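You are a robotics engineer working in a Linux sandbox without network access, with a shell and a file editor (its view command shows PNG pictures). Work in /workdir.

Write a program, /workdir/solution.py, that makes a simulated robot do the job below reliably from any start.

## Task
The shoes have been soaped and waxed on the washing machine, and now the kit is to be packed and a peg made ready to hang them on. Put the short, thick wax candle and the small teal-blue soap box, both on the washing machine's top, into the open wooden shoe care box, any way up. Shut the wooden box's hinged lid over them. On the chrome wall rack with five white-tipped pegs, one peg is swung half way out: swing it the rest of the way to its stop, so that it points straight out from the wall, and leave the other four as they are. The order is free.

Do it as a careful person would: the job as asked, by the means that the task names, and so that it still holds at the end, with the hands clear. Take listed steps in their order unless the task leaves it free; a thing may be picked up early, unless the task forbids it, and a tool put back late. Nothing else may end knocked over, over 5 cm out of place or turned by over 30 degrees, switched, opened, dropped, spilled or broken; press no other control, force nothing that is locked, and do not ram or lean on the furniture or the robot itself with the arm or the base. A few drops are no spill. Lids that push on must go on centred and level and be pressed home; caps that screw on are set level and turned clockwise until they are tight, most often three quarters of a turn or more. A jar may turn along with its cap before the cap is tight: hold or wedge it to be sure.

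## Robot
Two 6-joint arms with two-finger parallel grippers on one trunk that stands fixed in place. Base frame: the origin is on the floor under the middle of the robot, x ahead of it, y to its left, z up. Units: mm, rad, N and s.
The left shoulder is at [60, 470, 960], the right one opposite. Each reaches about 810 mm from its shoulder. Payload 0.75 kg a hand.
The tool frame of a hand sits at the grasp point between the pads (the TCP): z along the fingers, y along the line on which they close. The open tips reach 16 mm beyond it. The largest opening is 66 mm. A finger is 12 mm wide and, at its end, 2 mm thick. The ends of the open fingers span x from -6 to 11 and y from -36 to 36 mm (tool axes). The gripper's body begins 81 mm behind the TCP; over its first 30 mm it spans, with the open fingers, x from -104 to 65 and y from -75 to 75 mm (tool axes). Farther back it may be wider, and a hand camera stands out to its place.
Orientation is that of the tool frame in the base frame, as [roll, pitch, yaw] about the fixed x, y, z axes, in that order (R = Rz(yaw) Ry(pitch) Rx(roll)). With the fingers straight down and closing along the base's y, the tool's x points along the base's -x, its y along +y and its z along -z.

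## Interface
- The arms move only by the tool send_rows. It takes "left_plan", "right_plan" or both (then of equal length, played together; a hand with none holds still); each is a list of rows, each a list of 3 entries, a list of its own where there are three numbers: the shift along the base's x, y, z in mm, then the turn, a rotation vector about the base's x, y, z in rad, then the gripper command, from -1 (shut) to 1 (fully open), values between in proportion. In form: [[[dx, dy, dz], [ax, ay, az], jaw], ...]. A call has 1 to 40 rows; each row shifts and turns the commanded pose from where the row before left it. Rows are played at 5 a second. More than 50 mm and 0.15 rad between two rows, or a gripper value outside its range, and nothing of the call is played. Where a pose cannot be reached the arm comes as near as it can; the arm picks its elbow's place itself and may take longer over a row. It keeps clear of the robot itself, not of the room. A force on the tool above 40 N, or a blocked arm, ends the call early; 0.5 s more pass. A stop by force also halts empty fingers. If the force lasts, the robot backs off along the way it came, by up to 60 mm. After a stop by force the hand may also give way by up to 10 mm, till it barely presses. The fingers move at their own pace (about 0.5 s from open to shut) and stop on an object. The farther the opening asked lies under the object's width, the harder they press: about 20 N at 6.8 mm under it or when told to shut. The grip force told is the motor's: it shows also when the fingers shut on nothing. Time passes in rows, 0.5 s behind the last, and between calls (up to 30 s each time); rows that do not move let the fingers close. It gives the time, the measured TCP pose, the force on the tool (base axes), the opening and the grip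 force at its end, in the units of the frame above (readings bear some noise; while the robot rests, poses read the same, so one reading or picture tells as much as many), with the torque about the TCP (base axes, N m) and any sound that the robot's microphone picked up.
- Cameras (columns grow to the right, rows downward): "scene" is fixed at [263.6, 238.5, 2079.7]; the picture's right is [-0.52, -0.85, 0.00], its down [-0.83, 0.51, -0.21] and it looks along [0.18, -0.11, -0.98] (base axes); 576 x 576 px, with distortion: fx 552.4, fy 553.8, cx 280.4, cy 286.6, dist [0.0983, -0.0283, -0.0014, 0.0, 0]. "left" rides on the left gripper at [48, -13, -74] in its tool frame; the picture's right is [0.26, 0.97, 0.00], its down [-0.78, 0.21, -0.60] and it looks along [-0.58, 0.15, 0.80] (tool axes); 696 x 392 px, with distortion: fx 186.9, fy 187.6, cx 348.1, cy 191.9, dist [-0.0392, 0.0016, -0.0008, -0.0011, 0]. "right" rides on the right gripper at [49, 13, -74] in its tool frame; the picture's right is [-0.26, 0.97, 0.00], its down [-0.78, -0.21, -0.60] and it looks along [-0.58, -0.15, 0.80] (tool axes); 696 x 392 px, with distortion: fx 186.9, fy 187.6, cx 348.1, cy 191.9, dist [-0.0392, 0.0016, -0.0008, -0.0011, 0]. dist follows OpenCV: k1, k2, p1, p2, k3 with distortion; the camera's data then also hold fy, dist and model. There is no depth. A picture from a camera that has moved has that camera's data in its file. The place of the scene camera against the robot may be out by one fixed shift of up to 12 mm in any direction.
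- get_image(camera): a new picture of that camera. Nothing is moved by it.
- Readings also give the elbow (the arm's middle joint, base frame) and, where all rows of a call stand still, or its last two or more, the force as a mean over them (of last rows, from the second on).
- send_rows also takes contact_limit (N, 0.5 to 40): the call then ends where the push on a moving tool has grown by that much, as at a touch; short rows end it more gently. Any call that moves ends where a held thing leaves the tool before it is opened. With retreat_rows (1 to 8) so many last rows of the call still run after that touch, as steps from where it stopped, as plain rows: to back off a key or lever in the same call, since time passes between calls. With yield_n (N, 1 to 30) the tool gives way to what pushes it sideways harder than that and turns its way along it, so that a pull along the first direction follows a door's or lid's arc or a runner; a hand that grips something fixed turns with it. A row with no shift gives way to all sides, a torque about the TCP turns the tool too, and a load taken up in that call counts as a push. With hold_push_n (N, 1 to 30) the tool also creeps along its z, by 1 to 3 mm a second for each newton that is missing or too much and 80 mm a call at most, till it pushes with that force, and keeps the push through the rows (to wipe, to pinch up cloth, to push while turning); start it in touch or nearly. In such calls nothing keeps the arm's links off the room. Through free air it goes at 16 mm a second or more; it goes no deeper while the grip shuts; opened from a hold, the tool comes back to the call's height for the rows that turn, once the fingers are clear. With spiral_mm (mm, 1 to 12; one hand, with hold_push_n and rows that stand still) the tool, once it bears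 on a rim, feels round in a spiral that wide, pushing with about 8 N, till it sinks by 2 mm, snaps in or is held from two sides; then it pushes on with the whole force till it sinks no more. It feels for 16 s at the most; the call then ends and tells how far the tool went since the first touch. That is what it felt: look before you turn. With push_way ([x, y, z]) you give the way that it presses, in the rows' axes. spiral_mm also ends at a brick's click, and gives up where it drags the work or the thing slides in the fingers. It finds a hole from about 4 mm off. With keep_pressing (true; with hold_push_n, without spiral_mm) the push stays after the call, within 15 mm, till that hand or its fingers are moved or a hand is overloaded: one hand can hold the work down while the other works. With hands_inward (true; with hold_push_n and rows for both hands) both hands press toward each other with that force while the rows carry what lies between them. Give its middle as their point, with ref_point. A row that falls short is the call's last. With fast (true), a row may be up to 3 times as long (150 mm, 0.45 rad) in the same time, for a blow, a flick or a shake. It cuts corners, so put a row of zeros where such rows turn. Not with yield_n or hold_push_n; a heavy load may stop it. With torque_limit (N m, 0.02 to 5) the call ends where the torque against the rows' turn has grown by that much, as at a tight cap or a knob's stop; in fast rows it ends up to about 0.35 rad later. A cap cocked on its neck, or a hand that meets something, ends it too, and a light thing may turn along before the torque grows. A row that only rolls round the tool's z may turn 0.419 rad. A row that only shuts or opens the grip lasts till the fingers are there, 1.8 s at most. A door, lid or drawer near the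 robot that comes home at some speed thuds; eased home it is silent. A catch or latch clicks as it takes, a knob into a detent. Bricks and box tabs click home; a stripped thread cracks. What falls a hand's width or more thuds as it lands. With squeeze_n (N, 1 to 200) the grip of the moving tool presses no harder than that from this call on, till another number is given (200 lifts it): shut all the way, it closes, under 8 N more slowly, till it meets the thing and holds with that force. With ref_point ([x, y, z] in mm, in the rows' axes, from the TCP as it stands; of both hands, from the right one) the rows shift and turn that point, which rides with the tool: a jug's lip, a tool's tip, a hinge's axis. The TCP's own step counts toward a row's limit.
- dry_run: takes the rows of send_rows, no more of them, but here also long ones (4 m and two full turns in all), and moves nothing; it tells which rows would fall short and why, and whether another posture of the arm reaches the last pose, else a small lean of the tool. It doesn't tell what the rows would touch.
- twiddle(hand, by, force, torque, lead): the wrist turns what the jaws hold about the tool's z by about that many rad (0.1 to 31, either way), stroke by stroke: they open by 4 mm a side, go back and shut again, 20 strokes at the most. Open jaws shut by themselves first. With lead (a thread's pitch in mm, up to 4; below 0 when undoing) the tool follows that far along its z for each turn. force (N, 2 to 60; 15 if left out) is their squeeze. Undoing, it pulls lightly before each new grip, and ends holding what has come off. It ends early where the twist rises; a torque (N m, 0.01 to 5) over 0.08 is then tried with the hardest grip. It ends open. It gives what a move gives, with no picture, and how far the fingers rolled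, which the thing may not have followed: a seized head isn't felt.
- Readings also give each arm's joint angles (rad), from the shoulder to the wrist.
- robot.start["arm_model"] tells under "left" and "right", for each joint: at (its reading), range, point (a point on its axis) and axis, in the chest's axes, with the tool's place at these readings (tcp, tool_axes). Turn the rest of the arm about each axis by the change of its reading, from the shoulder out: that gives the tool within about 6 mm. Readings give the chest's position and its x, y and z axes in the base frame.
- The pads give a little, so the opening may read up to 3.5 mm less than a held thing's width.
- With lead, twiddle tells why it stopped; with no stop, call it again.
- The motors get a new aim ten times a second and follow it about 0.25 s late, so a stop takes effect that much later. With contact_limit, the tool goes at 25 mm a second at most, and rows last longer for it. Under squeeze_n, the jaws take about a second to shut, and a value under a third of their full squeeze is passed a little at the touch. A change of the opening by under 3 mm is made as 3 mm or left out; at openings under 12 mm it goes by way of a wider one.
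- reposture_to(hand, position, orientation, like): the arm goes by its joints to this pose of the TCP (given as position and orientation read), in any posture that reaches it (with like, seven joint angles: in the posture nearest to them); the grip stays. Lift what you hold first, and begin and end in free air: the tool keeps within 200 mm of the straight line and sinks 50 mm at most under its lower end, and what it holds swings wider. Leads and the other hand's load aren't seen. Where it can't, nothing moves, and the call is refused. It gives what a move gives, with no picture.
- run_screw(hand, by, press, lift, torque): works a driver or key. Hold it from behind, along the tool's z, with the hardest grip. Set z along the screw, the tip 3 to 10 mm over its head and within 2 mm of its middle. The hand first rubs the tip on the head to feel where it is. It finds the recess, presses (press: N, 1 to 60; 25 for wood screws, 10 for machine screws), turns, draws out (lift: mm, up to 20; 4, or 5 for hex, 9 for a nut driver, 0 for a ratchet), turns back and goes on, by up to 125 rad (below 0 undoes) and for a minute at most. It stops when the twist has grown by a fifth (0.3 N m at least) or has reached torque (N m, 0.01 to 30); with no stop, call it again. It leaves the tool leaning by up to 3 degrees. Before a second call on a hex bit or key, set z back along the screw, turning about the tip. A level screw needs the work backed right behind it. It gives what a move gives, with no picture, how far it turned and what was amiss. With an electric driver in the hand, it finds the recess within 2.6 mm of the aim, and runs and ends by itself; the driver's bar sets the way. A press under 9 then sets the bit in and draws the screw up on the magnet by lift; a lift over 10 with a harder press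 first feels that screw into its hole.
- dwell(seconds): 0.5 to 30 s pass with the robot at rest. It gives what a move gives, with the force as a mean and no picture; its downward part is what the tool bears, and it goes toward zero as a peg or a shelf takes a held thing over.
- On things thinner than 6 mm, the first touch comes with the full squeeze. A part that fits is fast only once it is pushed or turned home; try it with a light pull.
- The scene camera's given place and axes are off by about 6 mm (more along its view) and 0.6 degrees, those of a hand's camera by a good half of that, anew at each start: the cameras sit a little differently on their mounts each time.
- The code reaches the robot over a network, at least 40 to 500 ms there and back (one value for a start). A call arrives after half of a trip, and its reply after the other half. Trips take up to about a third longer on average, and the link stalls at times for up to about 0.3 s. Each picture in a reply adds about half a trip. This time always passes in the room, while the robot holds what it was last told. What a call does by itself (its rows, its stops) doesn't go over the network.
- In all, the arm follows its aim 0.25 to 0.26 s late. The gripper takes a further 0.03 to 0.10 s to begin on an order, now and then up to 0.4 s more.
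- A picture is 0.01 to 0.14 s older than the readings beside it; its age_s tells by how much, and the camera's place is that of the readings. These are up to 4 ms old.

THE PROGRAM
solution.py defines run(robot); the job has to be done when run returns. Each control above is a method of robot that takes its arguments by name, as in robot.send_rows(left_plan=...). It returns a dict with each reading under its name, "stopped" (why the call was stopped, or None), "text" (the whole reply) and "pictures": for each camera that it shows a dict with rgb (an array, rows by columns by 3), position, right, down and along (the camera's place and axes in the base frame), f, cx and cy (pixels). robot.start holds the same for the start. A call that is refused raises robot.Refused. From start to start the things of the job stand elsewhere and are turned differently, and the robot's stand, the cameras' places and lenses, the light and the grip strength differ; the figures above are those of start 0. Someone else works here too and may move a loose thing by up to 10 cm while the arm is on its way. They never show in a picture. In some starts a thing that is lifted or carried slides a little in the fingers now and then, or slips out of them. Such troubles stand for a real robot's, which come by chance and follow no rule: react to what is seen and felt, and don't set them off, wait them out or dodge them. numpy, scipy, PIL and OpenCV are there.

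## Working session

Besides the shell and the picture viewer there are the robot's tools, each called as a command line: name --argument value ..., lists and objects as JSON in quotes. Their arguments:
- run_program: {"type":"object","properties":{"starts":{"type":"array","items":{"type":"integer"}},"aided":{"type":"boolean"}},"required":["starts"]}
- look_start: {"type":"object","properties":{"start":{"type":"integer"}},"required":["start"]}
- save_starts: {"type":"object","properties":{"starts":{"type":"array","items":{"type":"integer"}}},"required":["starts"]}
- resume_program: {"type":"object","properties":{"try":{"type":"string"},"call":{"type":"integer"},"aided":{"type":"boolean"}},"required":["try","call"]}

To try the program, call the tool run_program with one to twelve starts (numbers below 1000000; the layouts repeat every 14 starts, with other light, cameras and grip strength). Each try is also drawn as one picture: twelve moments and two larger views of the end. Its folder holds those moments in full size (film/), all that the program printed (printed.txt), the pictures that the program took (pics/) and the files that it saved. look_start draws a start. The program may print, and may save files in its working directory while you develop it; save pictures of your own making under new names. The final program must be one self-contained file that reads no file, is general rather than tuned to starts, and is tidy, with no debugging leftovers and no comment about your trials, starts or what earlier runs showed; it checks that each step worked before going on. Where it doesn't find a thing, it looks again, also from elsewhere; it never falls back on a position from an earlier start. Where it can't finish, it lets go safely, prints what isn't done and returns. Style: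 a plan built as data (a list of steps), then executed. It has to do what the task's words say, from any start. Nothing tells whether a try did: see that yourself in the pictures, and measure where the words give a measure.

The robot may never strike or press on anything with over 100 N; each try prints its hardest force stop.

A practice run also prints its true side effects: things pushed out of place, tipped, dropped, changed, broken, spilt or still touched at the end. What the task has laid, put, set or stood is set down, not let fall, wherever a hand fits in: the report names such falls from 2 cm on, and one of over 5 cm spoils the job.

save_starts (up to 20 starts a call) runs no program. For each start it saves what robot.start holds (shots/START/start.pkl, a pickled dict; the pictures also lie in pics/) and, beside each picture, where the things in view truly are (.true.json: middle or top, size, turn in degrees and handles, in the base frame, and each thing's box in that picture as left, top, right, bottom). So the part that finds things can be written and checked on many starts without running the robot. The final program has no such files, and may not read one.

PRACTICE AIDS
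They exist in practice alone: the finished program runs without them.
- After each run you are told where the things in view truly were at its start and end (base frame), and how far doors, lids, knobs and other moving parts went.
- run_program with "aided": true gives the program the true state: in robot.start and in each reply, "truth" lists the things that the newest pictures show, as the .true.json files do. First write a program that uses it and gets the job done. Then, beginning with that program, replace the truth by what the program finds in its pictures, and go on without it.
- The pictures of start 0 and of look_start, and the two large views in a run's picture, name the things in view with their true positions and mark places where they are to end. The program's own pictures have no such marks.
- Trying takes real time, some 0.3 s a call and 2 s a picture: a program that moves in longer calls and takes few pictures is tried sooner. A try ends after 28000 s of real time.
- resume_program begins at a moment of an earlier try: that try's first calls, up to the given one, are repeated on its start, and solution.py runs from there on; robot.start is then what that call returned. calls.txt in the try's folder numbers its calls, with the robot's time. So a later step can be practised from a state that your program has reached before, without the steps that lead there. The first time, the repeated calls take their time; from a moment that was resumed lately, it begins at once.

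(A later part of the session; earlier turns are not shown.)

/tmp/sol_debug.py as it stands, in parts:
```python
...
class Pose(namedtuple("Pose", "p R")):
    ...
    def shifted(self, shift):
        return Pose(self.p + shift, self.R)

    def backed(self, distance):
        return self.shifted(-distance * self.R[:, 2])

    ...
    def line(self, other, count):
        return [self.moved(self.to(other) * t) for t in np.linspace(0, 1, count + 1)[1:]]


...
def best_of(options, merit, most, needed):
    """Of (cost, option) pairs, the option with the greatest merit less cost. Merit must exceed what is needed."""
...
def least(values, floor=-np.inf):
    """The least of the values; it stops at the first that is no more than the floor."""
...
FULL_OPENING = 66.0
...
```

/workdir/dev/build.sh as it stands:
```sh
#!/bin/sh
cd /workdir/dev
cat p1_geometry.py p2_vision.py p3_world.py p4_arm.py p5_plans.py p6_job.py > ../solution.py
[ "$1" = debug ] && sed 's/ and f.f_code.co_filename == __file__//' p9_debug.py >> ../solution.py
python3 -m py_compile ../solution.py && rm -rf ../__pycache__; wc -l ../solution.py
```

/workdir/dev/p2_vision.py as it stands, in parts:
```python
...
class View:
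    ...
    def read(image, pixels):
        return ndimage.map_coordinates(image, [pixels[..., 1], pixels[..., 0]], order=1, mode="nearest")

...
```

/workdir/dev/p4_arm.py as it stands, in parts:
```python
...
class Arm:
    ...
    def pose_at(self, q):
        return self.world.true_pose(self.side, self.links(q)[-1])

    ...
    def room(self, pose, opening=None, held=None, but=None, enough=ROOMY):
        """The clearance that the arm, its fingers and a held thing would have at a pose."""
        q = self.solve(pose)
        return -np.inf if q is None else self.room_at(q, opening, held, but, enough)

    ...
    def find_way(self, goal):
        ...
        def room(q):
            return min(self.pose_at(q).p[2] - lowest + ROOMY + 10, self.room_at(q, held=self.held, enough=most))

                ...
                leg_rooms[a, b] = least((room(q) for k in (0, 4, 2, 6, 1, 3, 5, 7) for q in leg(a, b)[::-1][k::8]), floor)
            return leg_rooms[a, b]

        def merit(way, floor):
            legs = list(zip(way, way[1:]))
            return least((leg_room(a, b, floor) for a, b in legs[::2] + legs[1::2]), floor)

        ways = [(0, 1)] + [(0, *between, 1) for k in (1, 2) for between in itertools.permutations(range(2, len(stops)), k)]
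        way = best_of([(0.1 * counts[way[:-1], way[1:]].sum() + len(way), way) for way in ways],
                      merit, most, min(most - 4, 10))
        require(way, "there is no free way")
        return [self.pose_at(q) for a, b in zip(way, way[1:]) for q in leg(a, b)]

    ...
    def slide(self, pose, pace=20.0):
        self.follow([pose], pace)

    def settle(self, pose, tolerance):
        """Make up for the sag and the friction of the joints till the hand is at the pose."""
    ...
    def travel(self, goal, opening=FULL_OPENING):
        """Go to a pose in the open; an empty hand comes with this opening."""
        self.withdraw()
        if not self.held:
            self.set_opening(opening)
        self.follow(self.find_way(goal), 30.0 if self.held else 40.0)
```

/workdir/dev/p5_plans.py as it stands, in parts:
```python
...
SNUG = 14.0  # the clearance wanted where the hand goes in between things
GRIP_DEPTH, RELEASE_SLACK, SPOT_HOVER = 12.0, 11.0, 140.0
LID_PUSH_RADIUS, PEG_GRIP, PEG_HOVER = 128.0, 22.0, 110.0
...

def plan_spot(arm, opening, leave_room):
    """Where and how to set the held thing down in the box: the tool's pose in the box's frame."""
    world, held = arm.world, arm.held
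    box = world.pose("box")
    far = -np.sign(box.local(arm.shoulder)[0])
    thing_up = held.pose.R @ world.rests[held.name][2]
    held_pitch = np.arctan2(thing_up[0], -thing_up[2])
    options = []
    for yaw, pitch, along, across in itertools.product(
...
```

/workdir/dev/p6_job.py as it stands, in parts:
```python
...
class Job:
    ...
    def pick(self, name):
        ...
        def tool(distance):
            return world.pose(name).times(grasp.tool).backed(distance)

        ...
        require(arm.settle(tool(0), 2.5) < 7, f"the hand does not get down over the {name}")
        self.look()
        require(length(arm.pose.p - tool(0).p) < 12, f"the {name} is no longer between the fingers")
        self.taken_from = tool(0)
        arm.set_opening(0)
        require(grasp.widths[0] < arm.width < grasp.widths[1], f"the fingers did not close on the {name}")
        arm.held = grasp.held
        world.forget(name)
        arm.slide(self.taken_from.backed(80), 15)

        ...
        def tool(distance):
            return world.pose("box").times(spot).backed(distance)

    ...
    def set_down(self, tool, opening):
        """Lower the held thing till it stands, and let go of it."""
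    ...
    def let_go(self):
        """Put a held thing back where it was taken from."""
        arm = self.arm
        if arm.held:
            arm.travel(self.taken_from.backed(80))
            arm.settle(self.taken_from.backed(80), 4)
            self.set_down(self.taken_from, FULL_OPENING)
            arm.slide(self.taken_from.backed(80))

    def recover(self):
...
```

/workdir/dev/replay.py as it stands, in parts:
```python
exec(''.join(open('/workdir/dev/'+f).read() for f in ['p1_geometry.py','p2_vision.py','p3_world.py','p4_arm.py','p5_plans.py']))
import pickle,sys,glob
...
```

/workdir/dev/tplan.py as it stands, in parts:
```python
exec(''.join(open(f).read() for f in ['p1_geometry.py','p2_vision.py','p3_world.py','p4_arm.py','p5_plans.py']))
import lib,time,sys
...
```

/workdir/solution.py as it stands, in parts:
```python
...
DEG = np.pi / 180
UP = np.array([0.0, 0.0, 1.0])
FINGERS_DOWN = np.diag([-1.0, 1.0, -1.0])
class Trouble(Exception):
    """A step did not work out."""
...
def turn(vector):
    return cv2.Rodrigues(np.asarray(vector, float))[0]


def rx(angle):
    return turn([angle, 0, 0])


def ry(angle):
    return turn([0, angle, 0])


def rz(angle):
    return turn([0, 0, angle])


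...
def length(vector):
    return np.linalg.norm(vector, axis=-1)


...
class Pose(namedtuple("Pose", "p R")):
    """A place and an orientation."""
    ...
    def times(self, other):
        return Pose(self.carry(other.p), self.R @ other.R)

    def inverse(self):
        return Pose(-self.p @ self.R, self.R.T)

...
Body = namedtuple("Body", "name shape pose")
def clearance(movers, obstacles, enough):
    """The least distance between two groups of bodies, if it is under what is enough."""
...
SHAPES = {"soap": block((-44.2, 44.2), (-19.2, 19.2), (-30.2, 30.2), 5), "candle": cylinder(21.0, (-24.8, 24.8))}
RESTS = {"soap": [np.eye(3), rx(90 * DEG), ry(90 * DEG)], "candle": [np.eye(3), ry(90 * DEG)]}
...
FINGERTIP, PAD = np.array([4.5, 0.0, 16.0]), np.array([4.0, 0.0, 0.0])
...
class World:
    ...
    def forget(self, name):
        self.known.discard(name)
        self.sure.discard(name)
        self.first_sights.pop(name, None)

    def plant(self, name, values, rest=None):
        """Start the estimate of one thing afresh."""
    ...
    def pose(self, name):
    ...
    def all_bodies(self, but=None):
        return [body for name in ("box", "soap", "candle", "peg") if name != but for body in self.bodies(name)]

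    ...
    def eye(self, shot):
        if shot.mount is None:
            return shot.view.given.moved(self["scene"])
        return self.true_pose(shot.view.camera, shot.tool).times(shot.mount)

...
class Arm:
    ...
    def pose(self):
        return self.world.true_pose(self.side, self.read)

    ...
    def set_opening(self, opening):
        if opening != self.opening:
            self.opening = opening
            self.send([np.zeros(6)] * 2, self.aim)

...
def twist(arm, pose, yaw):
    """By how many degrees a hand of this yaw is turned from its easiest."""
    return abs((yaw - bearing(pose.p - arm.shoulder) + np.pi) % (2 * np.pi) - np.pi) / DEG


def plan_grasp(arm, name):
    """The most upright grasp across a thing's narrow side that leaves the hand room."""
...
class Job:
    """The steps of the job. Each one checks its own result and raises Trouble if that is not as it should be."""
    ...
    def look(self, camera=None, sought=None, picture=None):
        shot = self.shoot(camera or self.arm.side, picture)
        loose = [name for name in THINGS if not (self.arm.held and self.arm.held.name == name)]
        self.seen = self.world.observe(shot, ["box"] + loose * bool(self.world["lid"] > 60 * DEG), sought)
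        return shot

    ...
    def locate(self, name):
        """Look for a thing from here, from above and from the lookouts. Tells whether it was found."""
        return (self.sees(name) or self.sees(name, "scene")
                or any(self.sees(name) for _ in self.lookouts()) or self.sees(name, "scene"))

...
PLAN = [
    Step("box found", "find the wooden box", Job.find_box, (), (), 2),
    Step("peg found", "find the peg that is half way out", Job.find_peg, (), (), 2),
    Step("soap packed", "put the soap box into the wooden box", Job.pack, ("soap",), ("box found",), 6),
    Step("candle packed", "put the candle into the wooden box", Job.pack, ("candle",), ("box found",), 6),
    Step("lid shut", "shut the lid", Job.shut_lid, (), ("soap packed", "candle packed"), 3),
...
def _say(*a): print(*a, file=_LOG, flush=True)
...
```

```bash
cd /workdir/dev; cat > /tmp/e23.py <<'E'
def sub(f,old,new):
    p='/workdir/dev/'+f; s=open(p).read(); assert s.count(old)==1,(old,s.count(old)); open(p,'w').write(s.replace(old,new))
sub('p5_plans.py','''def plan_spot(arm''','''def plan_lift(arm, tool):
    """Where to lift the held thing to: up and, as far as there is room, in over the top, away from its front edge."""
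    inward = np.clip(arm.world["box"][0] - tool.p[0], 0, 50)
    options = [(3 * (1 - share), tool.backed(LIFT).shifted([share * inward, 0, 0])) for share in (1, 0.5, 0)]

    def merit(goal, floor):
        return least((arm.room(pose, held=arm.held, enough=SNUG) for pose in tool.line(goal, 5)), floor)

    return best_of(options, merit, SNUG, 0) or tool.backed(LIFT)


def plan_spot(arm''')
sub('p5_plans.py','GRIP_DEPTH, RELEASE_SLACK, SPOT_HOVER = 12.0, 11.0, 140.0','GRIP_DEPTH, LIFT, RELEASE_SLACK, SPOT_HOVER = 12.0, 80.0, 11.0, 140.0')
sub('p6_job.py','arm.slide(self.taken_from.backed(80), 15)','arm.slide(plan_lift(arm, self.taken_from), 15)')
sub('p6_job.py','''            arm.travel(self.taken_from.backed(80))
            arm.settle(self.taken_from.backed(80), 4)
            self.set_down(self.taken_from, FULL_OPENING)
            arm.slide(self.taken_from.backed(80))
''','''            above = self.taken_from.backed(LIFT)
            arm.travel(above)
            arm.settle(above, 4)
            self.set_down(self.taken_from, FULL_OPENING)
            arm.slide(above)
''')
sub('p4_arm.py','''        way = best_of([(0.1 * counts[way[:-1], way[1:]].sum() + len(way), way) for way in ways],
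                      merit, most, min(most - 4, 10))
''','''        # A load is better kept over the top than taken out towards the robot.
        outward = [0.06 * max(min(here.p[0], goal.p[0]) - self.pose_at(q).p[0], 0) * bool(self.held) for q in stops]
        way = best_of([(0.1 * counts[way[:-1], way[1:]].sum() + len(way) + max(outward[k] for k in way), way)
                       for way in ways], merit, most, min(most - 4, 10))
''')
E
python3 /tmp/e23.py; ./build.sh debug; cat tplan.py tmove.py
```

```text
1576 ../solution.py
exec(''.join(open(f).read() for f in ['p1_geometry.py','p2_vision.py','p3_world.py','p4_arm.py','p5_plans.py']))
import lib,time,sys
np.set_printoptions(precision=0,suppress=True,linewidth=200)
class Fake:
    def __init__(s,start): s.start=start
def put(arm,pose):
    q=arm.solve(pose); arm.joints=q; arm.read=arm.aim=pose
def way(arm,goal):
    t=time.time()
    try: w=arm.find_way(goal)
    except Trouble as e: put(arm,goal); return 'FAIL '+str(e)
    r=min(arm.room(p,held=arm.held) for p in w); put(arm,goal)
    return f'way({len(w)},{r:.0f},zmax{max(p.p[2] for p in w):.0f},{time.time()-t:.1f}s)'
def desc(p): return f'{p.p} yaw{bearing(-p.R[:,0])/DEG:.0f} pit{np.arcsin(p.R[2,0])/DEG:.0f} rol{np.arcsin(p.R[2,1])/DEG:.0f}'
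def planted(i):
    s=lib.load(i); th=lib.truth(i); w=World()
    b=th['shoe care box']; w.plant('box',np.r_[b['centre'][:2],b['yaw']*DEG])
    for n,k in(('soap','laundry soap box'),('candle','pillar candle')): w.plant(n,np.r_[th[k]['centre'][:2],th[k]['yaw']*DEG,0],np.eye(3))
    w.plant('peg',np.r_[np.array(th['second towel arm']['pivot'])+[-247.5,247.5,0],-45*DEG])
    return s,w
if __name__=='__main__':
  for i in map(int,sys.argv[1:]):
    s,w=planted(i); arm=Arm(Fake(s),w,'left'); right=Arm(Fake(s),w,'right'); print('==',i)
    try:
      for name in('soap','candle'):
        t=time.time(); g=plan_grasp(arm,name); sp=grasp_room(arm,g,25); tool=w.pose(name).times(g.tool); arm.width=g.opening
        d=next((d for d in(80,110,150,190,230) if arm.room(tool.backed(d),g.opening)>=ROOMY),80)
        print(name,'grasp',desc(tool)[16:],f'op{g.opening:.0f} spare{sp:.0f} {time.time()-t:.1f}s hover{d}',way(arm,tool.backed(d)))
        arm.held=g.held; arm.width=42; w.known.discard(name); put(arm,tool.backed(80))
        t=time.time(); spot=plan_spot(arm,42+RELEASE_SLACK,name=='soap'); sp=spot_room(arm,spot,42+RELEASE_SLACK); tool=w.pose('box').times(spot)
        print('   spot',spot.p,desc(tool)[16:],f'spare{sp:.0f} {time.time()-t:.1f}s',way(arm,tool.backed(SPOT_HOVER)))
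        th=tool.times(arm.held.pose); w.plant(name,np.r_[th.p[:2],bearing(th.R[:,0]),9],np.eye(3)); arm.held=None
      t=time.time(); poses=plan_lid(arm); arm.width=0
      print('   lid',way(arm,poses[0]),end=' ')
      put(arm,poses[-1].backed(70)); w.plant('lid',0); arm.width=66
      t=time.time(); st,sw=plan_swing(arm,1); print('peg',np.array(st)/DEG,round(sw/DEG),f'{time.time()-t:.1f}s',way(arm,peg_grasp(arm,st).backed(PEG_HOVER)))
    except Trouble as e: print('TROUBLE',e)
exec(open('tplan.py').read().split("if __name__")[0])
rng=np.random.default_rng(int(sys.argv[1]))
tot=fail=0; rooms=[]
for i in map(int,sys.argv[2:]):
    s,w0=planted(i); th=lib.truth(i); rag=np.array(th['floor rag']['centre']); dy=rag[1]-549
    out=[]
    for name in('soap','candle'):
        for k in range(8):
            while True:
                w=w0.clone(); a=rng.uniform(0,6.283); d=rng.uniform(40,100)
                v=w[name].copy(); v[:2]+=d*np.array([np.cos(a),np.sin(a)]); v[2]+=rng.uniform(-.4,.4); w.plant(name,v,np.eye(3))
                if v[0]<285: continue
                if clearance(w.bodies(name),w.all_bodies(but=name),10)>5: break
            if name=='candle': w.forget('soap')
            arm=Arm(Fake(s),w,'left') if 'arm' not in dir() or True else arm
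            tot+=1
            try:
                g=plan_grasp(arm,name); r=grasp_room(arm,g,25); rooms.append(r); out.append(f'{r:.0f}')
            except Trouble as e:
                fail+=1; b=w.pose('box').local(w.pose(name).p); out.append(f'FAIL({name} {v[:2]} box{b[:2]})')
    print(i,*out,flush=True)
print(tot,fail,np.mean(np.array(rooms)<5))
```

```bash
cd /workdir/dev; sed -i 's/put(arm,tool.backed(80))/L=plan_lift(arm,tool); print("   lift",L.p-tool.p,end=""); put(arm,L)/; s/,zmax{max(p.p\[2\] for p in w):.0f},/,xmin{min(p.p[0] for p in w):.0f},zmax{max(p.p[2] for p in w):.0f},/' tplan.py; (python3 tplan.py 0 1 2 3 4 5 6 > /tmp/t0.txt & python3 tplan.py 7 8 9 10 11 12 13 > /tmp/t1.txt; wait); cat /tmp/t0.txt /tmp/t1.txt | grep -E "==|lift|FAIL|TROUBLE" | sed -E 's/spot.*spare/spare/'
```

```text
== 0
   lift [40. 17. 78.]   spare14 0.2s way(46,16,xmin446,zmax1050,0.1s)
   lift [42. 14. 78.]   spare8 7.3s way(48,25,xmin354,zmax1050,0.1s)
== 1
   lift [ 0.  0. 80.]   spare14 0.1s way(25,22,xmin449,zmax1050,0.3s)
   lift [50.  0. 80.]   spare11 1.8s way(36,25,xmin363,zmax1050,0.1s)
== 2
   lift [ 0.  0. 80.]   spare14 0.2s way(26,21,xmin455,zmax1120,0.2s)
   lift [12. 14. 79.]   spare8 6.9s way(30,25,xmin368,zmax1050,0.1s)
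== 3
   lift [ 6. 32. 73.]   spare12 0.9s way(60,23,xmin444,zmax1250,0.5s)
   lift [ 4. 13. 79.]   spare5 10.3s way(81,16,xmin259,zmax1120,1.0s)
== 4
   lift [-15.  14.  68.]   spare12 0.9s way(60,24,xmin386,zmax1066,0.2s)
   lift [50.  0. 80.]   spare11 1.6s way(59,15,xmin351,zmax1053,0.1s)
== 5
   lift [ 3. 25. 76.]   spare14 0.1s way(46,25,xmin443,zmax1120,0.2s)
   lift [43. 26. 75.]   spare12 5.4s way(62,25,xmin352,zmax1050,0.1s)
== 6
   lift [-4. 13. 79.]   spare14 0.5s way(51,23,xmin410,zmax1076,0.2s)
   lift [50.  0. 80.]   spare12 1.3s way(52,25,xmin334,zmax1050,0.1s)
== 7
   lift [-2. 14. 79.]   spare14 0.5s way(56,25,xmin460,zmax1120,0.4s)
   lift [30.  0. 80.]   spare12 1.3s way(50,25,xmin403,zmax1050,0.1s)
== 8
   lift [23. 32. 72.]   spare14 0.4s way(80,25,xmin437,zmax1250,0.5s)
   lift [60. 39. 69.]   spare10 4.7s way(90,25,xmin368,zmax1210,0.6s)
== 9
   lift [ 0.  0. 80.]   spare14 0.2s way(43,20,xmin434,zmax1078,0.2s)
   lift [50. 14. 79.]   spare8 6.8s way(33,25,xmin363,zmax1050,0.1s)
== 10
   lift [ 7. 32. 73.]   spare14 0.1s way(49,25,xmin443,zmax1120,0.2s)
   lift [50.  0. 80.]   spare11 1.8s way(51,25,xmin357,zmax1050,0.1s)
== 11
   lift [-22.  18.  75.]   spare13 0.6s way(81,12,xmin379,zmax1250,0.7s)
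   lift [50. 27. 75.]   spare10 6.1s way(89,21,xmin325,zmax1250,1.3s)
== 12
   lift [ 3.  8. 80.]   spare14 0.1s way(46,25,xmin401,zmax1050,0.1s)
   lift [50.  0. 80.]   spare11 1.9s way(49,25,xmin357,zmax1050,0.1s)
== 13
   lift [-2. 32. 73.]   spare14 0.1s way(54,25,xmin430,zmax1120,0.2s)
   lift [43. 26. 75.]   spare12 4.9s way(60,25,xmin350,zmax1050,0.1s)
```

```bash
cd /workdir/dev; cat p8_scen.py
```

```text
_pick, _DONE = Job.pick, set()
def _pick2(self, name):
    _pick(self, name)
    if name in _DONE: return
    _DONE.add(name); arm = self.arm; base = self.taken_from; c = base.times(arm.held.pose).p; opts = []
    for a in range(0, 360, 30) if name == "candle" else (0, 180):
        axis = rz(a * DEG) @ (base.R[:, 0] * [1, 1, 0]); axis /= length(axis)
        R = turn(axis * (50 if name == "soap" else 58) * DEG); p = Pose(c + R @ (base.p - c) + UP * 30, R @ base.R)
        opts.append((arm.room(p, 66, arm.held), a, p))
    r, a, p = max(opts, key=lambda o: (o[0], -abs(o[1] - 90))); _say("SCEN", name, r, a)
    if r < 0: return
    arm.slide(p.shifted(UP * 30)); arm.slide(p); arm.settle(p, 3); arm.held = None; arm.set_opening(66); arm.slide(p.backed(80))
    raise Trouble("staged topple")
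Job.pick = _pick2
```

```bash
cd /workdir/dev; cat > p8_scen.py <<'E'

_pick, _DONE = Job.pick, set()
def _pick2(self, name):
    if name == "soap" and not _DONE:
        _DONE.add(name); arm, w = self.arm, self.world
        g = plan_grasp(arm, name); arm.travel(w.pose(name).times(g.tool).backed(90)); self.locate(name)
        s = w.pose(name); opts = []
        for sg in (1, -1):
            d = s.R[:, 1] * sg
            flat = [Body("x", SHAPES[name], Pose(s.p + d * 55 - UP * 10, s.R @ rx(90 * DEG)))]
            free = clearance(flat, w.all_bodies(but=name), 30)
            for yaw in range(0, 360, 30):
                R = rz(yaw * DEG) @ FINGERS_DOWN
                ps = [Pose(s.p + d * k + UP * h, R).times(Pose(-FINGERTIP, np.eye(3))) for k, h in ((-42, 80), (-42, 22), (22, 26), (22, 90))]
                opts.append((min(free, min(arm.room(p, 0, but=name) for p in ps)) - 0.01 * twist(arm, s, yaw * DEG), ps))
        r, ps = max(opts, key=lambda o: o[0]); _say("SCEN", name, r)
        if r > 4:
            arm.travel(ps[0], 0); arm.settle(ps[0], 3); arm.slide(ps[1]); arm.settle(ps[1], 2); arm.slide(ps[2], 25); arm.slide(ps[3]); arm.set_opening(66)
            w.forget(name)
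            raise Trouble("staged topple")
    _pick(self, name)
Job.pick = _pick2
PLAN[:] = PLAN[:3] + PLAN[-1:]
E
./build.sh debug; cat p8_scen.py >> ../solution.py
```

```text
1576 ../solution.py
```

run_program --starts '[1,2,7,9]' --aided true

```text
start 1: the program ran to its end; ended at 66 s after 41 calls; force stops 0; side effects: none; picture: runs/016_start1/film.png
truly, at the start (base frame, mm): pillar candle middle [319.0, 379.0, 875.0], turned 157.0 degrees; shoe care box middle [397.0, 220.0, 910.0], turned 180.0 degrees; laundry soap box middle [508.0, 383.0, 880.0], turned 41.0 degrees; shoe care box lid middle [397.0, 125.0, 1046.0], turned to 100.0 degrees (shut 0.0, open 100.0); second towel arm middle [704.0, 56.0, 1165.0], turned to 45.0 degrees (shut 0.0, open 95.0); floor rag middle [420.0, 549.0, 862.0], its own corners [[423.0, 576.0, 853.0], [490.0, 458.0, 853.0], [287.0, 563.0, 855.0], [466.0, 669.0, 856.0]], 55% lying open; washing machine program dial middle [256.0, 435.0, 776.0], turned to 0.0 degrees (shut 0.0, open 315.0); washing machine soap drawer middle [347.0, 616.0, 770.0], slid to 0.0 (shut 0.0, open 200.0)
truly, at the end (base frame, mm): pillar candle middle [319.0, 379.0, 875.0], turned 157.0 degrees; shoe care box middle [396.0, 220.0, 910.0], turned -180.0 degrees; laundry soap box middle [445.0, 229.0, 886.0], turned 89.0 degrees; shoe care box lid middle [397.0, 126.0, 1046.0], turned to 100.0 degrees (shut 0.0, open 100.0); second towel arm middle [704.0, 56.0, 1165.0], turned to 45.0 degrees (shut 0.0, open 95.0); floor rag middle [419.0, 551.0, 862.0], its own corners [[423.0, 576.0, 853.0], [489.0, 468.0, 853.0], [286.0, 564.0, 853.0], [467.0, 669.0, 856.0]], 52% lying open; washing machine program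 dial middle [256.0, 435.0, 776.0], turned to 0.0 degrees (shut 0.0, open 315.0)
truly, parts that move: shoe care box lid turns from 0 (shut) to 100 (open) degrees: 100 at the start, 100 to 100 on the way, 100 at the end; second towel arm turns from 0 (shut) to 95 (open) degrees: 45 at the start, 45 to 45 on the way, 45 at the end; washing machine program dial turns from 0 (shut) to 315 (open) degrees: 0 at the start, 0 to 0 on the way, 0 at the end; washing machine soap drawer slides from 0 (shut) to 200 (open) mm: 0 at the start, 0 to 0 on the way, 0 at the end; lowest towel arm turns from 0 (shut) to 95 (open) degrees: 0 at the start, 0 to 0 on the way, 0 at the end; middle towel arm turns from 0 (shut) to 95 (open) degrees: 0 at the start, 0 to 0 on the way, 0 at the end; fourth towel arm turns from 0 (shut) to 95 (open) degrees: 0 at the start, 0 to 0 on the way, 0 at the end
Trouble: staged topple.
  at call 17
All done.

start 2: the program ran to its end; ended at 71 s after 35 calls; force stops 0; side effects: none; picture: runs/016_start2/film.png
truly, at the start (base frame, mm): pillar candle middle [408.0, 277.0, 875.0], turned -21.0 degrees; shoe care box middle [420.0, 140.0, 910.0], turned 180.0 degrees; laundry soap box middle [561.0, 295.0, 880.0], turned 106.0 degrees; shoe care box lid middle [420.0, 45.0, 1046.0], turned to 100.0 degrees (shut 0.0, open 100.0); second towel arm middle [704.0, 6.0, 1165.0], turned to 45.0 degrees (shut 0.0, open 95.0); floor rag middle [420.0, 499.0, 862.0], its own corners [[423.0, 526.0, 853.0], [490.0, 408.0, 853.0], [287.0, 513.0, 855.0], [466.0, 619.0, 856.0]], 55% lying open; spark button middle [640.0, -490.0, 1230.0], slid to -0.0 (shut 0.0, open 3.0); water heater knob middle [630.0, -360.0, 1230.0],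 turned to 0.0 degrees (shut 0.0, open 130.0); washing machine program dial middle [256.0, 385.0, 776.0], turned to 0.0 degrees (shut 0.0, open 315.0); washing machine soap drawer middle [347.0, 566.0, 770.0], slid to 0.0 (shut 0.0, open 200.0)
truly, at the end (base frame, mm): pillar candle middle [408.0, 277.0, 875.0], turned -21.0 degrees; shoe care box middle [420.0, 140.0, 910.0], turned -180.0 degrees; laundry soap box middle [482.0, 138.0, 886.0], turned -90.0 degrees; shoe care box lid middle [420.0, 45.0, 1046.0], turned to 100.0 degrees (shut 0.0, open 100.0); second towel arm middle [704.0, 6.0, 1165.0], turned to 45.0 degrees (shut 0.0, open 95.0); floor rag middle [420.0, 499.0, 862.0], its own corners [[423.0, 526.0, 853.0], [490.0, 408.0, 853.0], [287.0, 513.0, 855.0], [466.0, 619.0, 856.0]], 55% lying open; spark button middle [640.0, -490.0, 1230.0], slid to -0.0 (shut 0.0, open 3.0); water heater knob middle [630.0, -360.0, 1230.0], turned to 0.0 degrees (shut 0.0, open 130.0); washing machine program dial middle [256.0, 385.0, 776.0], turned to 0.0 degrees (shut 0.0, open 315.0); washing machine soap drawer middle [347.0, 566.0, 770.0], slid to 0.0 (shut 0.0, open 200.0)
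truly, parts that move: shoe care box lid turns from 0 (shut) to 100 (open) degrees: 100 at the start, 100 to 100 on the way, 100 at the end; second towel arm turns from 0 (shut) to 95 (open) degrees: 45 at the start, 45 to 45 on the way, 45 at the end; spark button slides from 0 (shut) to 3 (open) mm: -0 at the start, -0 to -0 on the way, -0 at the end; water heater knob turns from 0 (shut) to 130 (open) degrees: 0 at the start, 0 to 0 on the way, 0 at the end; washing machine program dial turns from 0 (shut) to 315 (open) degrees: 0 at the start, 0 to 0 on the way, 0 at the end; washing machine soap drawer slides from 0 (shut) to 200 (open) mm: 0 at the start, 0 to 0 on the way, 0 at the end; lowest towel arm turns from 0 (shut) to 95 (open) degrees: 0 at the start, 0 to 0 on the way, 0 at the end; middle towel arm turns from 0 (shut) to 95 (open) degrees: 0 at the start, 0 to 0 on the way, 0 at the end
All done.

start 7: the program ran to its end; ended at 67 s after 45 calls; force stops 0; side effects: none; picture: runs/016_start7/film.png
truly, at the start (base frame, mm): pillar candle middle [387.0, 312.0, 875.0], turned -107.0 degrees; shoe care box middle [420.0, 135.0, 910.0], turned -180.0 degrees; laundry soap box middle [477.0, 282.0, 880.0], turned 98.0 degrees; shoe care box lid middle [420.0, 40.0, 1046.0], turned to 100.0 degrees (shut 0.0, open 100.0); second towel arm middle [704.0, 6.0, 1165.0], turned to 45.0 degrees (shut 0.0, open 95.0); floor rag middle [420.0, 499.0, 862.0], its own corners [[423.0, 526.0, 853.0], [490.0, 408.0, 853.0], [287.0, 513.0, 855.0], [466.0, 619.0, 856.0]], 55% lying open; water heater knob middle [630.0, -360.0, 1230.0], turned to 0.0 degrees (shut 0.0, open 130.0); washing machine program dial middle [256.0, 385.0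, 776.0], turned to 0.0 degrees (shut 0.0, open 315.0); washing machine soap drawer middle [347.0, 566.0, 770.0], slid to 0.0 (shut 0.0, open 200.0)
truly, at the end (base frame, mm): pillar candle middle [387.0, 312.0, 875.0], turned -107.0 degrees; shoe care box middle [420.0, 135.0, 910.0], turned 180.0 degrees; laundry soap box middle [489.0, 142.0, 886.0], turned 91.0 degrees; shoe care box lid middle [420.0, 40.0, 1046.0], turned to 100.0 degrees (shut 0.0, open 100.0); second towel arm middle [704.0, 6.0, 1165.0], turned to 45.0 degrees (shut 0.0, open 95.0); floor rag middle [420.0, 499.0, 862.0], its own corners [[423.0, 526.0, 853.0], [490.0, 408.0, 853.0], [287.0, 513.0, 855.0], [466.0, 619.0, 856.0]], 55% lying open; water heater knob middle [630.0, -360.0, 1230.0], turned to 0.0 degrees (shut 0.0, open 130.0); washing machine program dial middle [256.0, 385.0, 776.0], turned to 0.0 degrees (shut 0.0, open 315.0); washing machine soap drawer middle [347.0, 566.0, 770.0], slid to 0.0 (shut 0.0, open 200.0)
truly, parts that move: shoe care box lid turns from 0 (shut) to 100 (open) degrees: 100 at the start, 100 to 100 on the way, 100 at the end; second towel arm turns from 0 (shut) to 95 (open) degrees: 45 at the start, 45 to 45 on the way, 45 at the end; water heater knob turns from 0 (shut) to 130 (open) degrees: 0 at the start, 0 to 0 on the way, 0 at the end; washing machine program dial turns from 0 (shut) to 315 (open) degrees: 0 at the start, 0 to 0 on the way, 0 at the end; washing machine soap drawer slides from 0 (shut) to 200 (open) mm: 0 at the start, 0 to 0 on the way, 0 at the end; lowest towel arm turns from 0 (shut) to 95 (open) degrees: 0 at the start, 0 to 0 on the way, 0 at the end; middle towel arm turns from 0 (shut) to 95 (open) degrees: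 0 at the start, 0 to 0 on the way, 0 at the end; fourth towel arm turns from 0 (shut) to 95 (open) degrees: 0 at the start, 0 to 0 on the way, 0 at the end
Trouble: staged topple.
  at call 16
All done.

start 9: the program ran to its end; ended at 63 s after 44 calls; force stops 0; side effects: none; picture: runs/016_start9/film.png
truly, at the start (base frame, mm): pillar candle middle [319.0, 322.0, 875.0], turned 22.0 degrees; shoe care box middle [420.0, 186.0, 910.0], turned -180.0 degrees; laundry soap box middle [430.0, 362.0, 880.0], turned -155.0 degrees; shoe care box lid middle [420.0, 91.0, 1046.0], turned to 100.0 degrees (shut 0.0, open 100.0); second towel arm middle [704.0, 56.0, 1165.0], turned to 45.0 degrees (shut 0.0, open 95.0); floor rag middle [420.0, 549.0, 862.0], its own corners [[423.0, 576.0, 853.0], [490.0, 458.0, 853.0], [287.0, 563.0, 855.0], [466.0, 669.0, 856.0]], 55% lying open; spark button middle [640.0, -440.0, 1230.0], slid to -0.0 (shut 0.0, open 3.0); water heater knob middle [630.0, -310.0, 1230.0], turned to 0.0 degrees (shut 0.0, open 130.0); washing machine program dial middle [256.0, 435.0, 776.0], turned to 0.0 degrees (shut 0.0, open 315.0); washing machine soap drawer middle [347.0, 616.0, 770.0], slid to 0.0 (shut 0.0, open 200.0)
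truly, at the end (base frame, mm): pillar candle middle [319.0, 322.0, 875.0], turned 22.0 degrees; shoe care box middle [420.0, 186.0, 910.0], turned 180.0 degrees; laundry soap box middle [452.0, 193.0, 886.0], turned -90.0 degrees; shoe care box lid middle [420.0, 91.0, 1046.0], turned to 100.0 degrees (shut 0.0, open 100.0); second towel arm middle [704.0, 56.0, 1165.0], turned to 45.0 degrees (shut 0.0, open 95.0); floor rag middle [420.0, 549.0, 862.0], its own corners [[423.0, 576.0, 853.0], [490.0, 458.0, 853.0], [287.0, 563.0, 855.0], [466.0, 669.0, 856.0]], 55% lying open; spark button middle [640.0, -440.0, 1230.0], slid to -0.0 (shut 0.0, open 3.0); water heater knob middle [630.0, -310.0, 1230.0], turned to 0.0 degrees (shut 0.0, open 130.0); washing machine program dial middle [256.0, 435.0, 776.0], turned to 0.0 degrees (shut 0.0, open 315.0)
truly, parts that move: shoe care box lid turns from 0 (shut) to 100 (open) degrees: 100 at the start, 100 to 100 on the way, 100 at the end; second towel arm turns from 0 (shut) to 95 (open) degrees: 45 at the start, 45 to 45 on the way, 45 at the end; spark button slides from 0 (shut) to 3 (open) mm: -0 at the start, -0 to -0 on the way, -0 at the end; water heater knob turns from 0 (shut) to 130 (open) degrees: 0 at the start, 0 to 0 on the way, 0 at the end; washing machine program dial turns from 0 (shut) to 315 (open) degrees: 0 at the start, 0 to 0 on the way, 0 at the end; washing machine soap drawer slides from 0 (shut) to 200 (open) mm: 0 at the start, 0 to 0 on the way, 0 at the end; lowest towel arm turns from 0 (shut) to 95 (open) degrees: 0 at the start, 0 to 0 on the way, 0 at the end; middle towel arm turns from 0 (shut) to 95 (open) degrees: 0 at the start, 0 to 0 on the way, 0 at the end
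Trouble: staged topple.
  at call 19
All done.
```

```bash
cd /workdir/dev; cat > p8_scen.py <<'E'

_pick, _DONE = Job.pick, set()
def _pick2(self, name):
    if name == "soap" and not _DONE:
        _DONE.add(name); arm, w = self.arm, self.world
        g = plan_grasp(arm, name); arm.travel(w.pose(name).times(g.tool).backed(90)); self.locate(name)
        s = w.pose(name); opts = []
        for yaw in (0, 180):
            for a in range(-60, 61, 10):
                if abs(a) < 30: continue
                R0 = s.R @ rz(yaw * DEG) @ FINGERS_DOWN; b = a - 90 * np.sign(a)
                p1 = Pose(s.p + UP * 10, R0 @ ry(a * DEG)); p2 = Pose(s.p + UP * 17, R0 @ ry(b * DEG))
                r = min(arm.room(p, 66, but=name) for p in [p1, p1.backed(80), p2, p2.backed(80)] + p1.shifted(UP * 30).line(p2.shifted(UP * 20), 4))
                opts.append((r, a, yaw, p1, p2))
        r, a, yaw, p1, p2 = max(opts, key=lambda o: o[0]); _say("SCEN", name, r, a, yaw)
        if r > 0:
            arm.travel(p1.backed(80)); self.look(); d = w.pose(name).p - s.p; p1, p2 = p1.shifted(d), p2.shifted(d)
            arm.settle(p1.backed(80), 3); arm.slide(p1); arm.settle(p1, 3); arm.set_opening(0); arm.slide(p1.shifted(UP * 28)); arm.slide(p2.shifted(UP * 15)); arm.slide(p2); arm.settle(p2, 2)
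            arm.set_opening(66); arm.slide(p2.backed(80))
            thing = p2.times(p1.inverse()).times(s.shifted(d)); w.plant(name, np.r_[thing.p[:2], w[name][2], 0], RESTS[name][2]); s = w.pose(name); opts = []
            for sg in (1, -1):
                d = s.R[:, 1] * sg
                flat = [Body("x", SHAPES[name], Pose(s.p + d * 65 - UP * 25, rz(w[name][2] + 90 * DEG) @ rx(90 * DEG)))]
                free = clearance(flat, w.all_bodies(but=name), 30)
                for yaw in range(0, 360, 30):
                    R = rz(yaw * DEG) @ FINGERS_DOWN
                    ps = [Pose(s.p + d * k + UP * h, R).times(Pose(-FINGERTIP, np.eye(3))) for k, h in ((-45, 90), (-45, 34), (30, 36), (30, 90))]
                    opts.append((min(free, min(arm.room(p, 0, but=name) for p in ps)) - 0.01 * twist(arm, s, yaw * DEG) + 0.5 * d[0], ps))
            r, ps = max(opts, key=lambda o: o[0]); _say("SCEN2", name, r)
            if r > 2:
                arm.travel(ps[0], 0); arm.settle(ps[0], 3); arm.slide(ps[1]); arm.settle(ps[1], 2); arm.slide(ps[2], 25); arm.slide(ps[3]); arm.set_opening(66)
            w.forget(name)
            raise Trouble("staged topple")
    _pick(self, name)
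Job.pick = _pick2
PLAN[:] = PLAN[:4] + PLAN[-1:]
E
./build.sh debug; cat p8_scen.py >> ../solution.py
```

```text
1576 ../solution.py
```

run_program --starts '[1,2,9]' --aided true

```text
start 1: the program ran to its end; ended at 87 s after 56 calls; force stops 0; side effects: none; picture: runs/017_start1/film.png
truly, at the start (base frame, mm): pillar candle middle [319.0, 379.0, 875.0], turned 157.0 degrees; shoe care box middle [397.0, 220.0, 910.0], turned 180.0 degrees; laundry soap box middle [508.0, 383.0, 880.0], turned 41.0 degrees; shoe care box lid middle [397.0, 125.0, 1046.0], turned to 100.0 degrees (shut 0.0, open 100.0); second towel arm middle [704.0, 56.0, 1165.0], turned to 45.0 degrees (shut 0.0, open 95.0); floor rag middle [420.0, 549.0, 862.0], its own corners [[423.0, 576.0, 853.0], [490.0, 458.0, 853.0], [287.0, 563.0, 855.0], [466.0, 669.0, 856.0]], 55% lying open; washing machine program dial middle [256.0, 435.0, 776.0], turned to 0.0 degrees (shut 0.0, open 315.0); washing machine soap drawer middle [347.0, 616.0, 770.0], slid to 0.0 (shut 0.0, open 200.0)
truly, at the end (base frame, mm): pillar candle middle [358.0, 252.0, 881.0], turned -173.0 degrees; shoe care box middle [397.0, 220.0, 910.0], turned -180.0 degrees; laundry soap box middle [447.0, 221.0, 886.0], turned 88.0 degrees; shoe care box lid middle [397.0, 125.0, 1046.0], turned to 100.0 degrees (shut 0.0, open 100.0); second towel arm middle [704.0, 56.0, 1165.0], turned to 45.0 degrees (shut 0.0, open 95.0); floor rag middle [420.0, 549.0, 862.0], its own corners [[423.0, 576.0, 853.0], [490.0, 458.0, 853.0], [287.0, 563.0, 855.0], [466.0, 669.0, 856.0]], 55% lying open; washing machine program dial middle [256.0, 435.0, 776.0], turned to 0.0 degrees (shut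 0.0, open 315.0); washing powder bag middle [677.0, 580.0, 955.0], turned -90.0 degrees
truly, parts that move: shoe care box lid turns from 0 (shut) to 100 (open) degrees: 100 at the start, 100 to 100 on the way, 100 at the end; second towel arm turns from 0 (shut) to 95 (open) degrees: 45 at the start, 45 to 45 on the way, 45 at the end; washing machine program dial turns from 0 (shut) to 315 (open) degrees: 0 at the start, 0 to 0 on the way, 0 at the end; washing machine soap drawer slides from 0 (shut) to 200 (open) mm: 0 at the start, 0 to 0 on the way, 0 at the end; lowest towel arm turns from 0 (shut) to 95 (open) degrees: 0 at the start, 0 to 0 on the way, 0 at the end; middle towel arm turns from 0 (shut) to 95 (open) degrees: 0 at the start, 0 to 0 on the way, 0 at the end; fourth towel arm turns from 0 (shut) to 95 (open) degrees: 0 at the start, 0 to 0 on the way, 0 at the end
All done.

start 2: the program ran to its end; ended at 109 s after 58 calls; force stops 0; side effects: none; picture: runs/017_start2/film.png
truly, at the start (base frame, mm): pillar candle middle [408.0, 277.0, 875.0], turned -21.0 degrees; shoe care box middle [420.0, 140.0, 910.0], turned 180.0 degrees; laundry soap box middle [561.0, 295.0, 880.0], turned 106.0 degrees; shoe care box lid middle [420.0, 45.0, 1046.0], turned to 100.0 degrees (shut 0.0, open 100.0); second towel arm middle [704.0, 6.0, 1165.0], turned to 45.0 degrees (shut 0.0, open 95.0); floor rag middle [420.0, 499.0, 862.0], its own corners [[423.0, 526.0, 853.0], [490.0, 408.0, 853.0], [287.0, 513.0, 855.0], [466.0, 619.0, 856.0]], 55% lying open; spark button middle [640.0, -490.0, 1230.0], slid to -0.0 (shut 0.0, open 3.0); water heater knob middle [630.0, -360.0, 1230.0], turned to 0.0 degrees (shut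 0.0, open 130.0); washing machine program dial middle [256.0, 385.0, 776.0], turned to 0.0 degrees (shut 0.0, open 315.0); washing machine soap drawer middle [347.0, 566.0, 770.0], slid to 0.0 (shut 0.0, open 200.0)
truly, at the end (base frame, mm): pillar candle middle [358.0, 153.0, 881.0], turned -20.0 degrees; shoe care box middle [420.0, 140.0, 910.0], turned -180.0 degrees; laundry soap box middle [454.0, 144.0, 886.0], turned -90.0 degrees; shoe care box lid middle [420.0, 45.0, 1046.0], turned to 100.0 degrees (shut 0.0, open 100.0); second towel arm middle [704.0, 6.0, 1165.0], turned to 45.0 degrees (shut 0.0, open 95.0); floor rag middle [420.0, 499.0, 862.0], its own corners [[423.0, 526.0, 853.0], [490.0, 408.0, 853.0], [287.0, 513.0, 855.0], [466.0, 619.0, 856.0]], 55% lying open; spark button middle [640.0, -490.0, 1230.0], slid to -0.0 (shut 0.0, open 3.0); water heater knob middle [630.0, -360.0, 1230.0], turned to 0.0 degrees (shut 0.0, open 130.0); washing machine program dial middle [256.0, 385.0, 776.0], turned to 0.0 degrees (shut 0.0, open 315.0); washing machine soap drawer middle [347.0, 566.0, 770.0], slid to 0.0 (shut 0.0, open 200.0)
truly, parts that move: shoe care box lid turns from 0 (shut) to 100 (open) degrees: 100 at the start, 100 to 100 on the way, 100 at the end; second towel arm turns from 0 (shut) to 95 (open) degrees: 45 at the start, 45 to 45 on the way, 45 at the end; spark button slides from 0 (shut) to 3 (open) mm: -0 at the start, -0 to -0 on the way, -0 at the end; water heater knob turns from 0 (shut) to 130 (open) degrees: 0 at the start, 0 to 0 on the way, 0 at the end; washing machine program dial turns from 0 (shut) to 315 (open) degrees: 0 at the start, 0 to 0 on the way, 0 at the end; washing machine soap drawer slides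 from 0 (shut) to 200 (open) mm: 0 at the start, 0 to 0 on the way, 0 at the end; lowest towel arm turns from 0 (shut) to 95 (open) degrees: 0 at the start, 0 to 0 on the way, 0 at the end; middle towel arm turns from 0 (shut) to 95 (open) degrees: 0 at the start, 0 to 0 on the way, 0 at the end
All done.

start 9: the program ran to its end; ended at 82 s after 57 calls; force stops 0; side effects: none; picture: runs/017_start9/film.png
truly, at the start (base frame, mm): pillar candle middle [319.0, 322.0, 875.0], turned 22.0 degrees; shoe care box middle [420.0, 186.0, 910.0], turned -180.0 degrees; laundry soap box middle [430.0, 362.0, 880.0], turned -155.0 degrees; shoe care box lid middle [420.0, 91.0, 1046.0], turned to 100.0 degrees (shut 0.0, open 100.0); second towel arm middle [704.0, 56.0, 1165.0], turned to 45.0 degrees (shut 0.0, open 95.0); floor rag middle [420.0, 549.0, 862.0], its own corners [[423.0, 576.0, 853.0], [490.0, 458.0, 853.0], [287.0, 563.0, 855.0], [466.0, 669.0, 856.0]], 55% lying open; spark button middle [640.0, -440.0, 1230.0], slid to -0.0 (shut 0.0, open 3.0); water heater knob middle [630.0, -310.0, 1230.0], turned to 0.0 degrees (shut 0.0, open 130.0); washing machine program dial middle [256.0, 435.0, 776.0], turned to 0.0 degrees (shut 0.0, open 315.0); washing machine soap drawer middle [347.0, 616.0, 770.0], slid to 0.0 (shut 0.0, open 200.0)
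truly, at the end (base frame, mm): pillar candle middle [365.0, 217.0, 881.0], turned 22.0 degrees; shoe care box middle [420.0, 186.0, 910.0], turned -180.0 degrees; laundry soap box middle [452.0, 191.0, 886.0], turned -90.0 degrees; shoe care box lid middle [420.0, 91.0, 1046.0], turned to 100.0 degrees (shut 0.0, open 100.0); second towel arm middle [704.0, 56.0, 1165.0], turned to 45.0 degrees (shut 0.0, open 95.0); floor rag middle [420.0, 549.0, 862.0], its own corners [[423.0, 576.0, 853.0], [490.0, 458.0, 853.0], [287.0, 563.0, 855.0], [466.0, 669.0, 856.0]], 55% lying open; spark button middle [640.0, -440.0, 1230.0], slid to -0.0 (shut 0.0, open 3.0); water heater knob middle [630.0, -310.0, 1230.0], turned to 0.0 degrees (shut 0.0, open 130.0); washing machine program dial middle [256.0, 435.0, 776.0], turned to 0.0 degrees (shut 0.0, open 315.0); washing machine soap drawer middle [347.0, 616.0, 770.0], slid to 0.0 (shut 0.0, open 200.0)
truly, parts that move: shoe care box lid turns from 0 (shut) to 100 (open) degrees: 100 at the start, 100 to 100 on the way, 100 at the end; second towel arm turns from 0 (shut) to 95 (open) degrees: 45 at the start, 45 to 45 on the way, 45 at the end; spark button slides from 0 (shut) to 3 (open) mm: -0 at the start, -0 to -0 on the way, -0 at the end; water heater knob turns from 0 (shut) to 130 (open) degrees: 0 at the start, 0 to 0 on the way, 0 at the end; washing machine program dial turns from 0 (shut) to 315 (open) degrees: 0 at the start, 0 to 0 on the way, 0 at the end; washing machine soap drawer slides from 0 (shut) to 200 (open) mm: 0 at the start, 0 to 0 on the way, 0 at the end; lowest towel arm turns from 0 (shut) to 95 (open) degrees: 0 at the start, 0 to 0 on the way, 0 at the end; middle towel arm turns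 from 0 (shut) to 95 (open) degrees: 0 at the start, 0 to 0 on the way, 0 at the end
All done.
```

```bash
cd /workdir; grep -H SCEN runs/017*/trace.txt; tail -5 solution.py; ls runs | tail -8
```

```text
runs/017_start1/trace.txt:SCEN soap -10.65110790255676 40 0
runs/017_start2/trace.txt:SCEN soap -inf -60 0
runs/017_start9/trace.txt:SCEN soap -6.3064607065170435 -50 0
            w.forget(name)
            raise Trouble("staged topple")
    _pick(self, name)
Job.pick = _pick2
PLAN[:] = PLAN[:4] + PLAN[-1:]
015_start60
016_start1
016_start2
016_start7
016_start9
017_start1
017_start2
017_start9
```

```bash
cd /workdir/dev; cat > p8_scen.py <<'E'

_pick, _DONE = Job.pick, set()
def _pick2(self, name):
    _pick(self, name)
    if name in _DONE or name != "soap": return
    _DONE.add(name); arm = self.arm; base = self.taken_from; c = base.times(arm.held.pose).p; opts = []
    for a in (0, 180):
        axis = rz(a * DEG) @ (base.R[:, 0] * [1, 1, 0]); axis /= length(axis)
        R = turn(axis * 48 * DEG); p = Pose(c + R @ (base.p - c) + UP * 6, R @ base.R)
        opts.append((min(arm.room(p.shifted(UP * 18), 66, arm.held), arm.room(p.backed(80), 66)), a, p))
    r, a, p = max(opts, key=lambda o: o[0]); _say("SCEN", name, r, a)
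    if r < 0: return
    arm.slide(p.shifted(UP * 45)); arm.slide(p.shifted(UP * 6)); arm.settle(p, 2); arm.held = None; arm.set_opening(54); arm.slide(p.backed(80), 6)
    raise Trouble("staged topple")
Job.pick = _pick2
PLAN[:] = PLAN[:4] + PLAN[-1:]
E
./build.sh debug; cat p8_scen.py >> ../solution.py
```

```text
1576 ../solution.py
```

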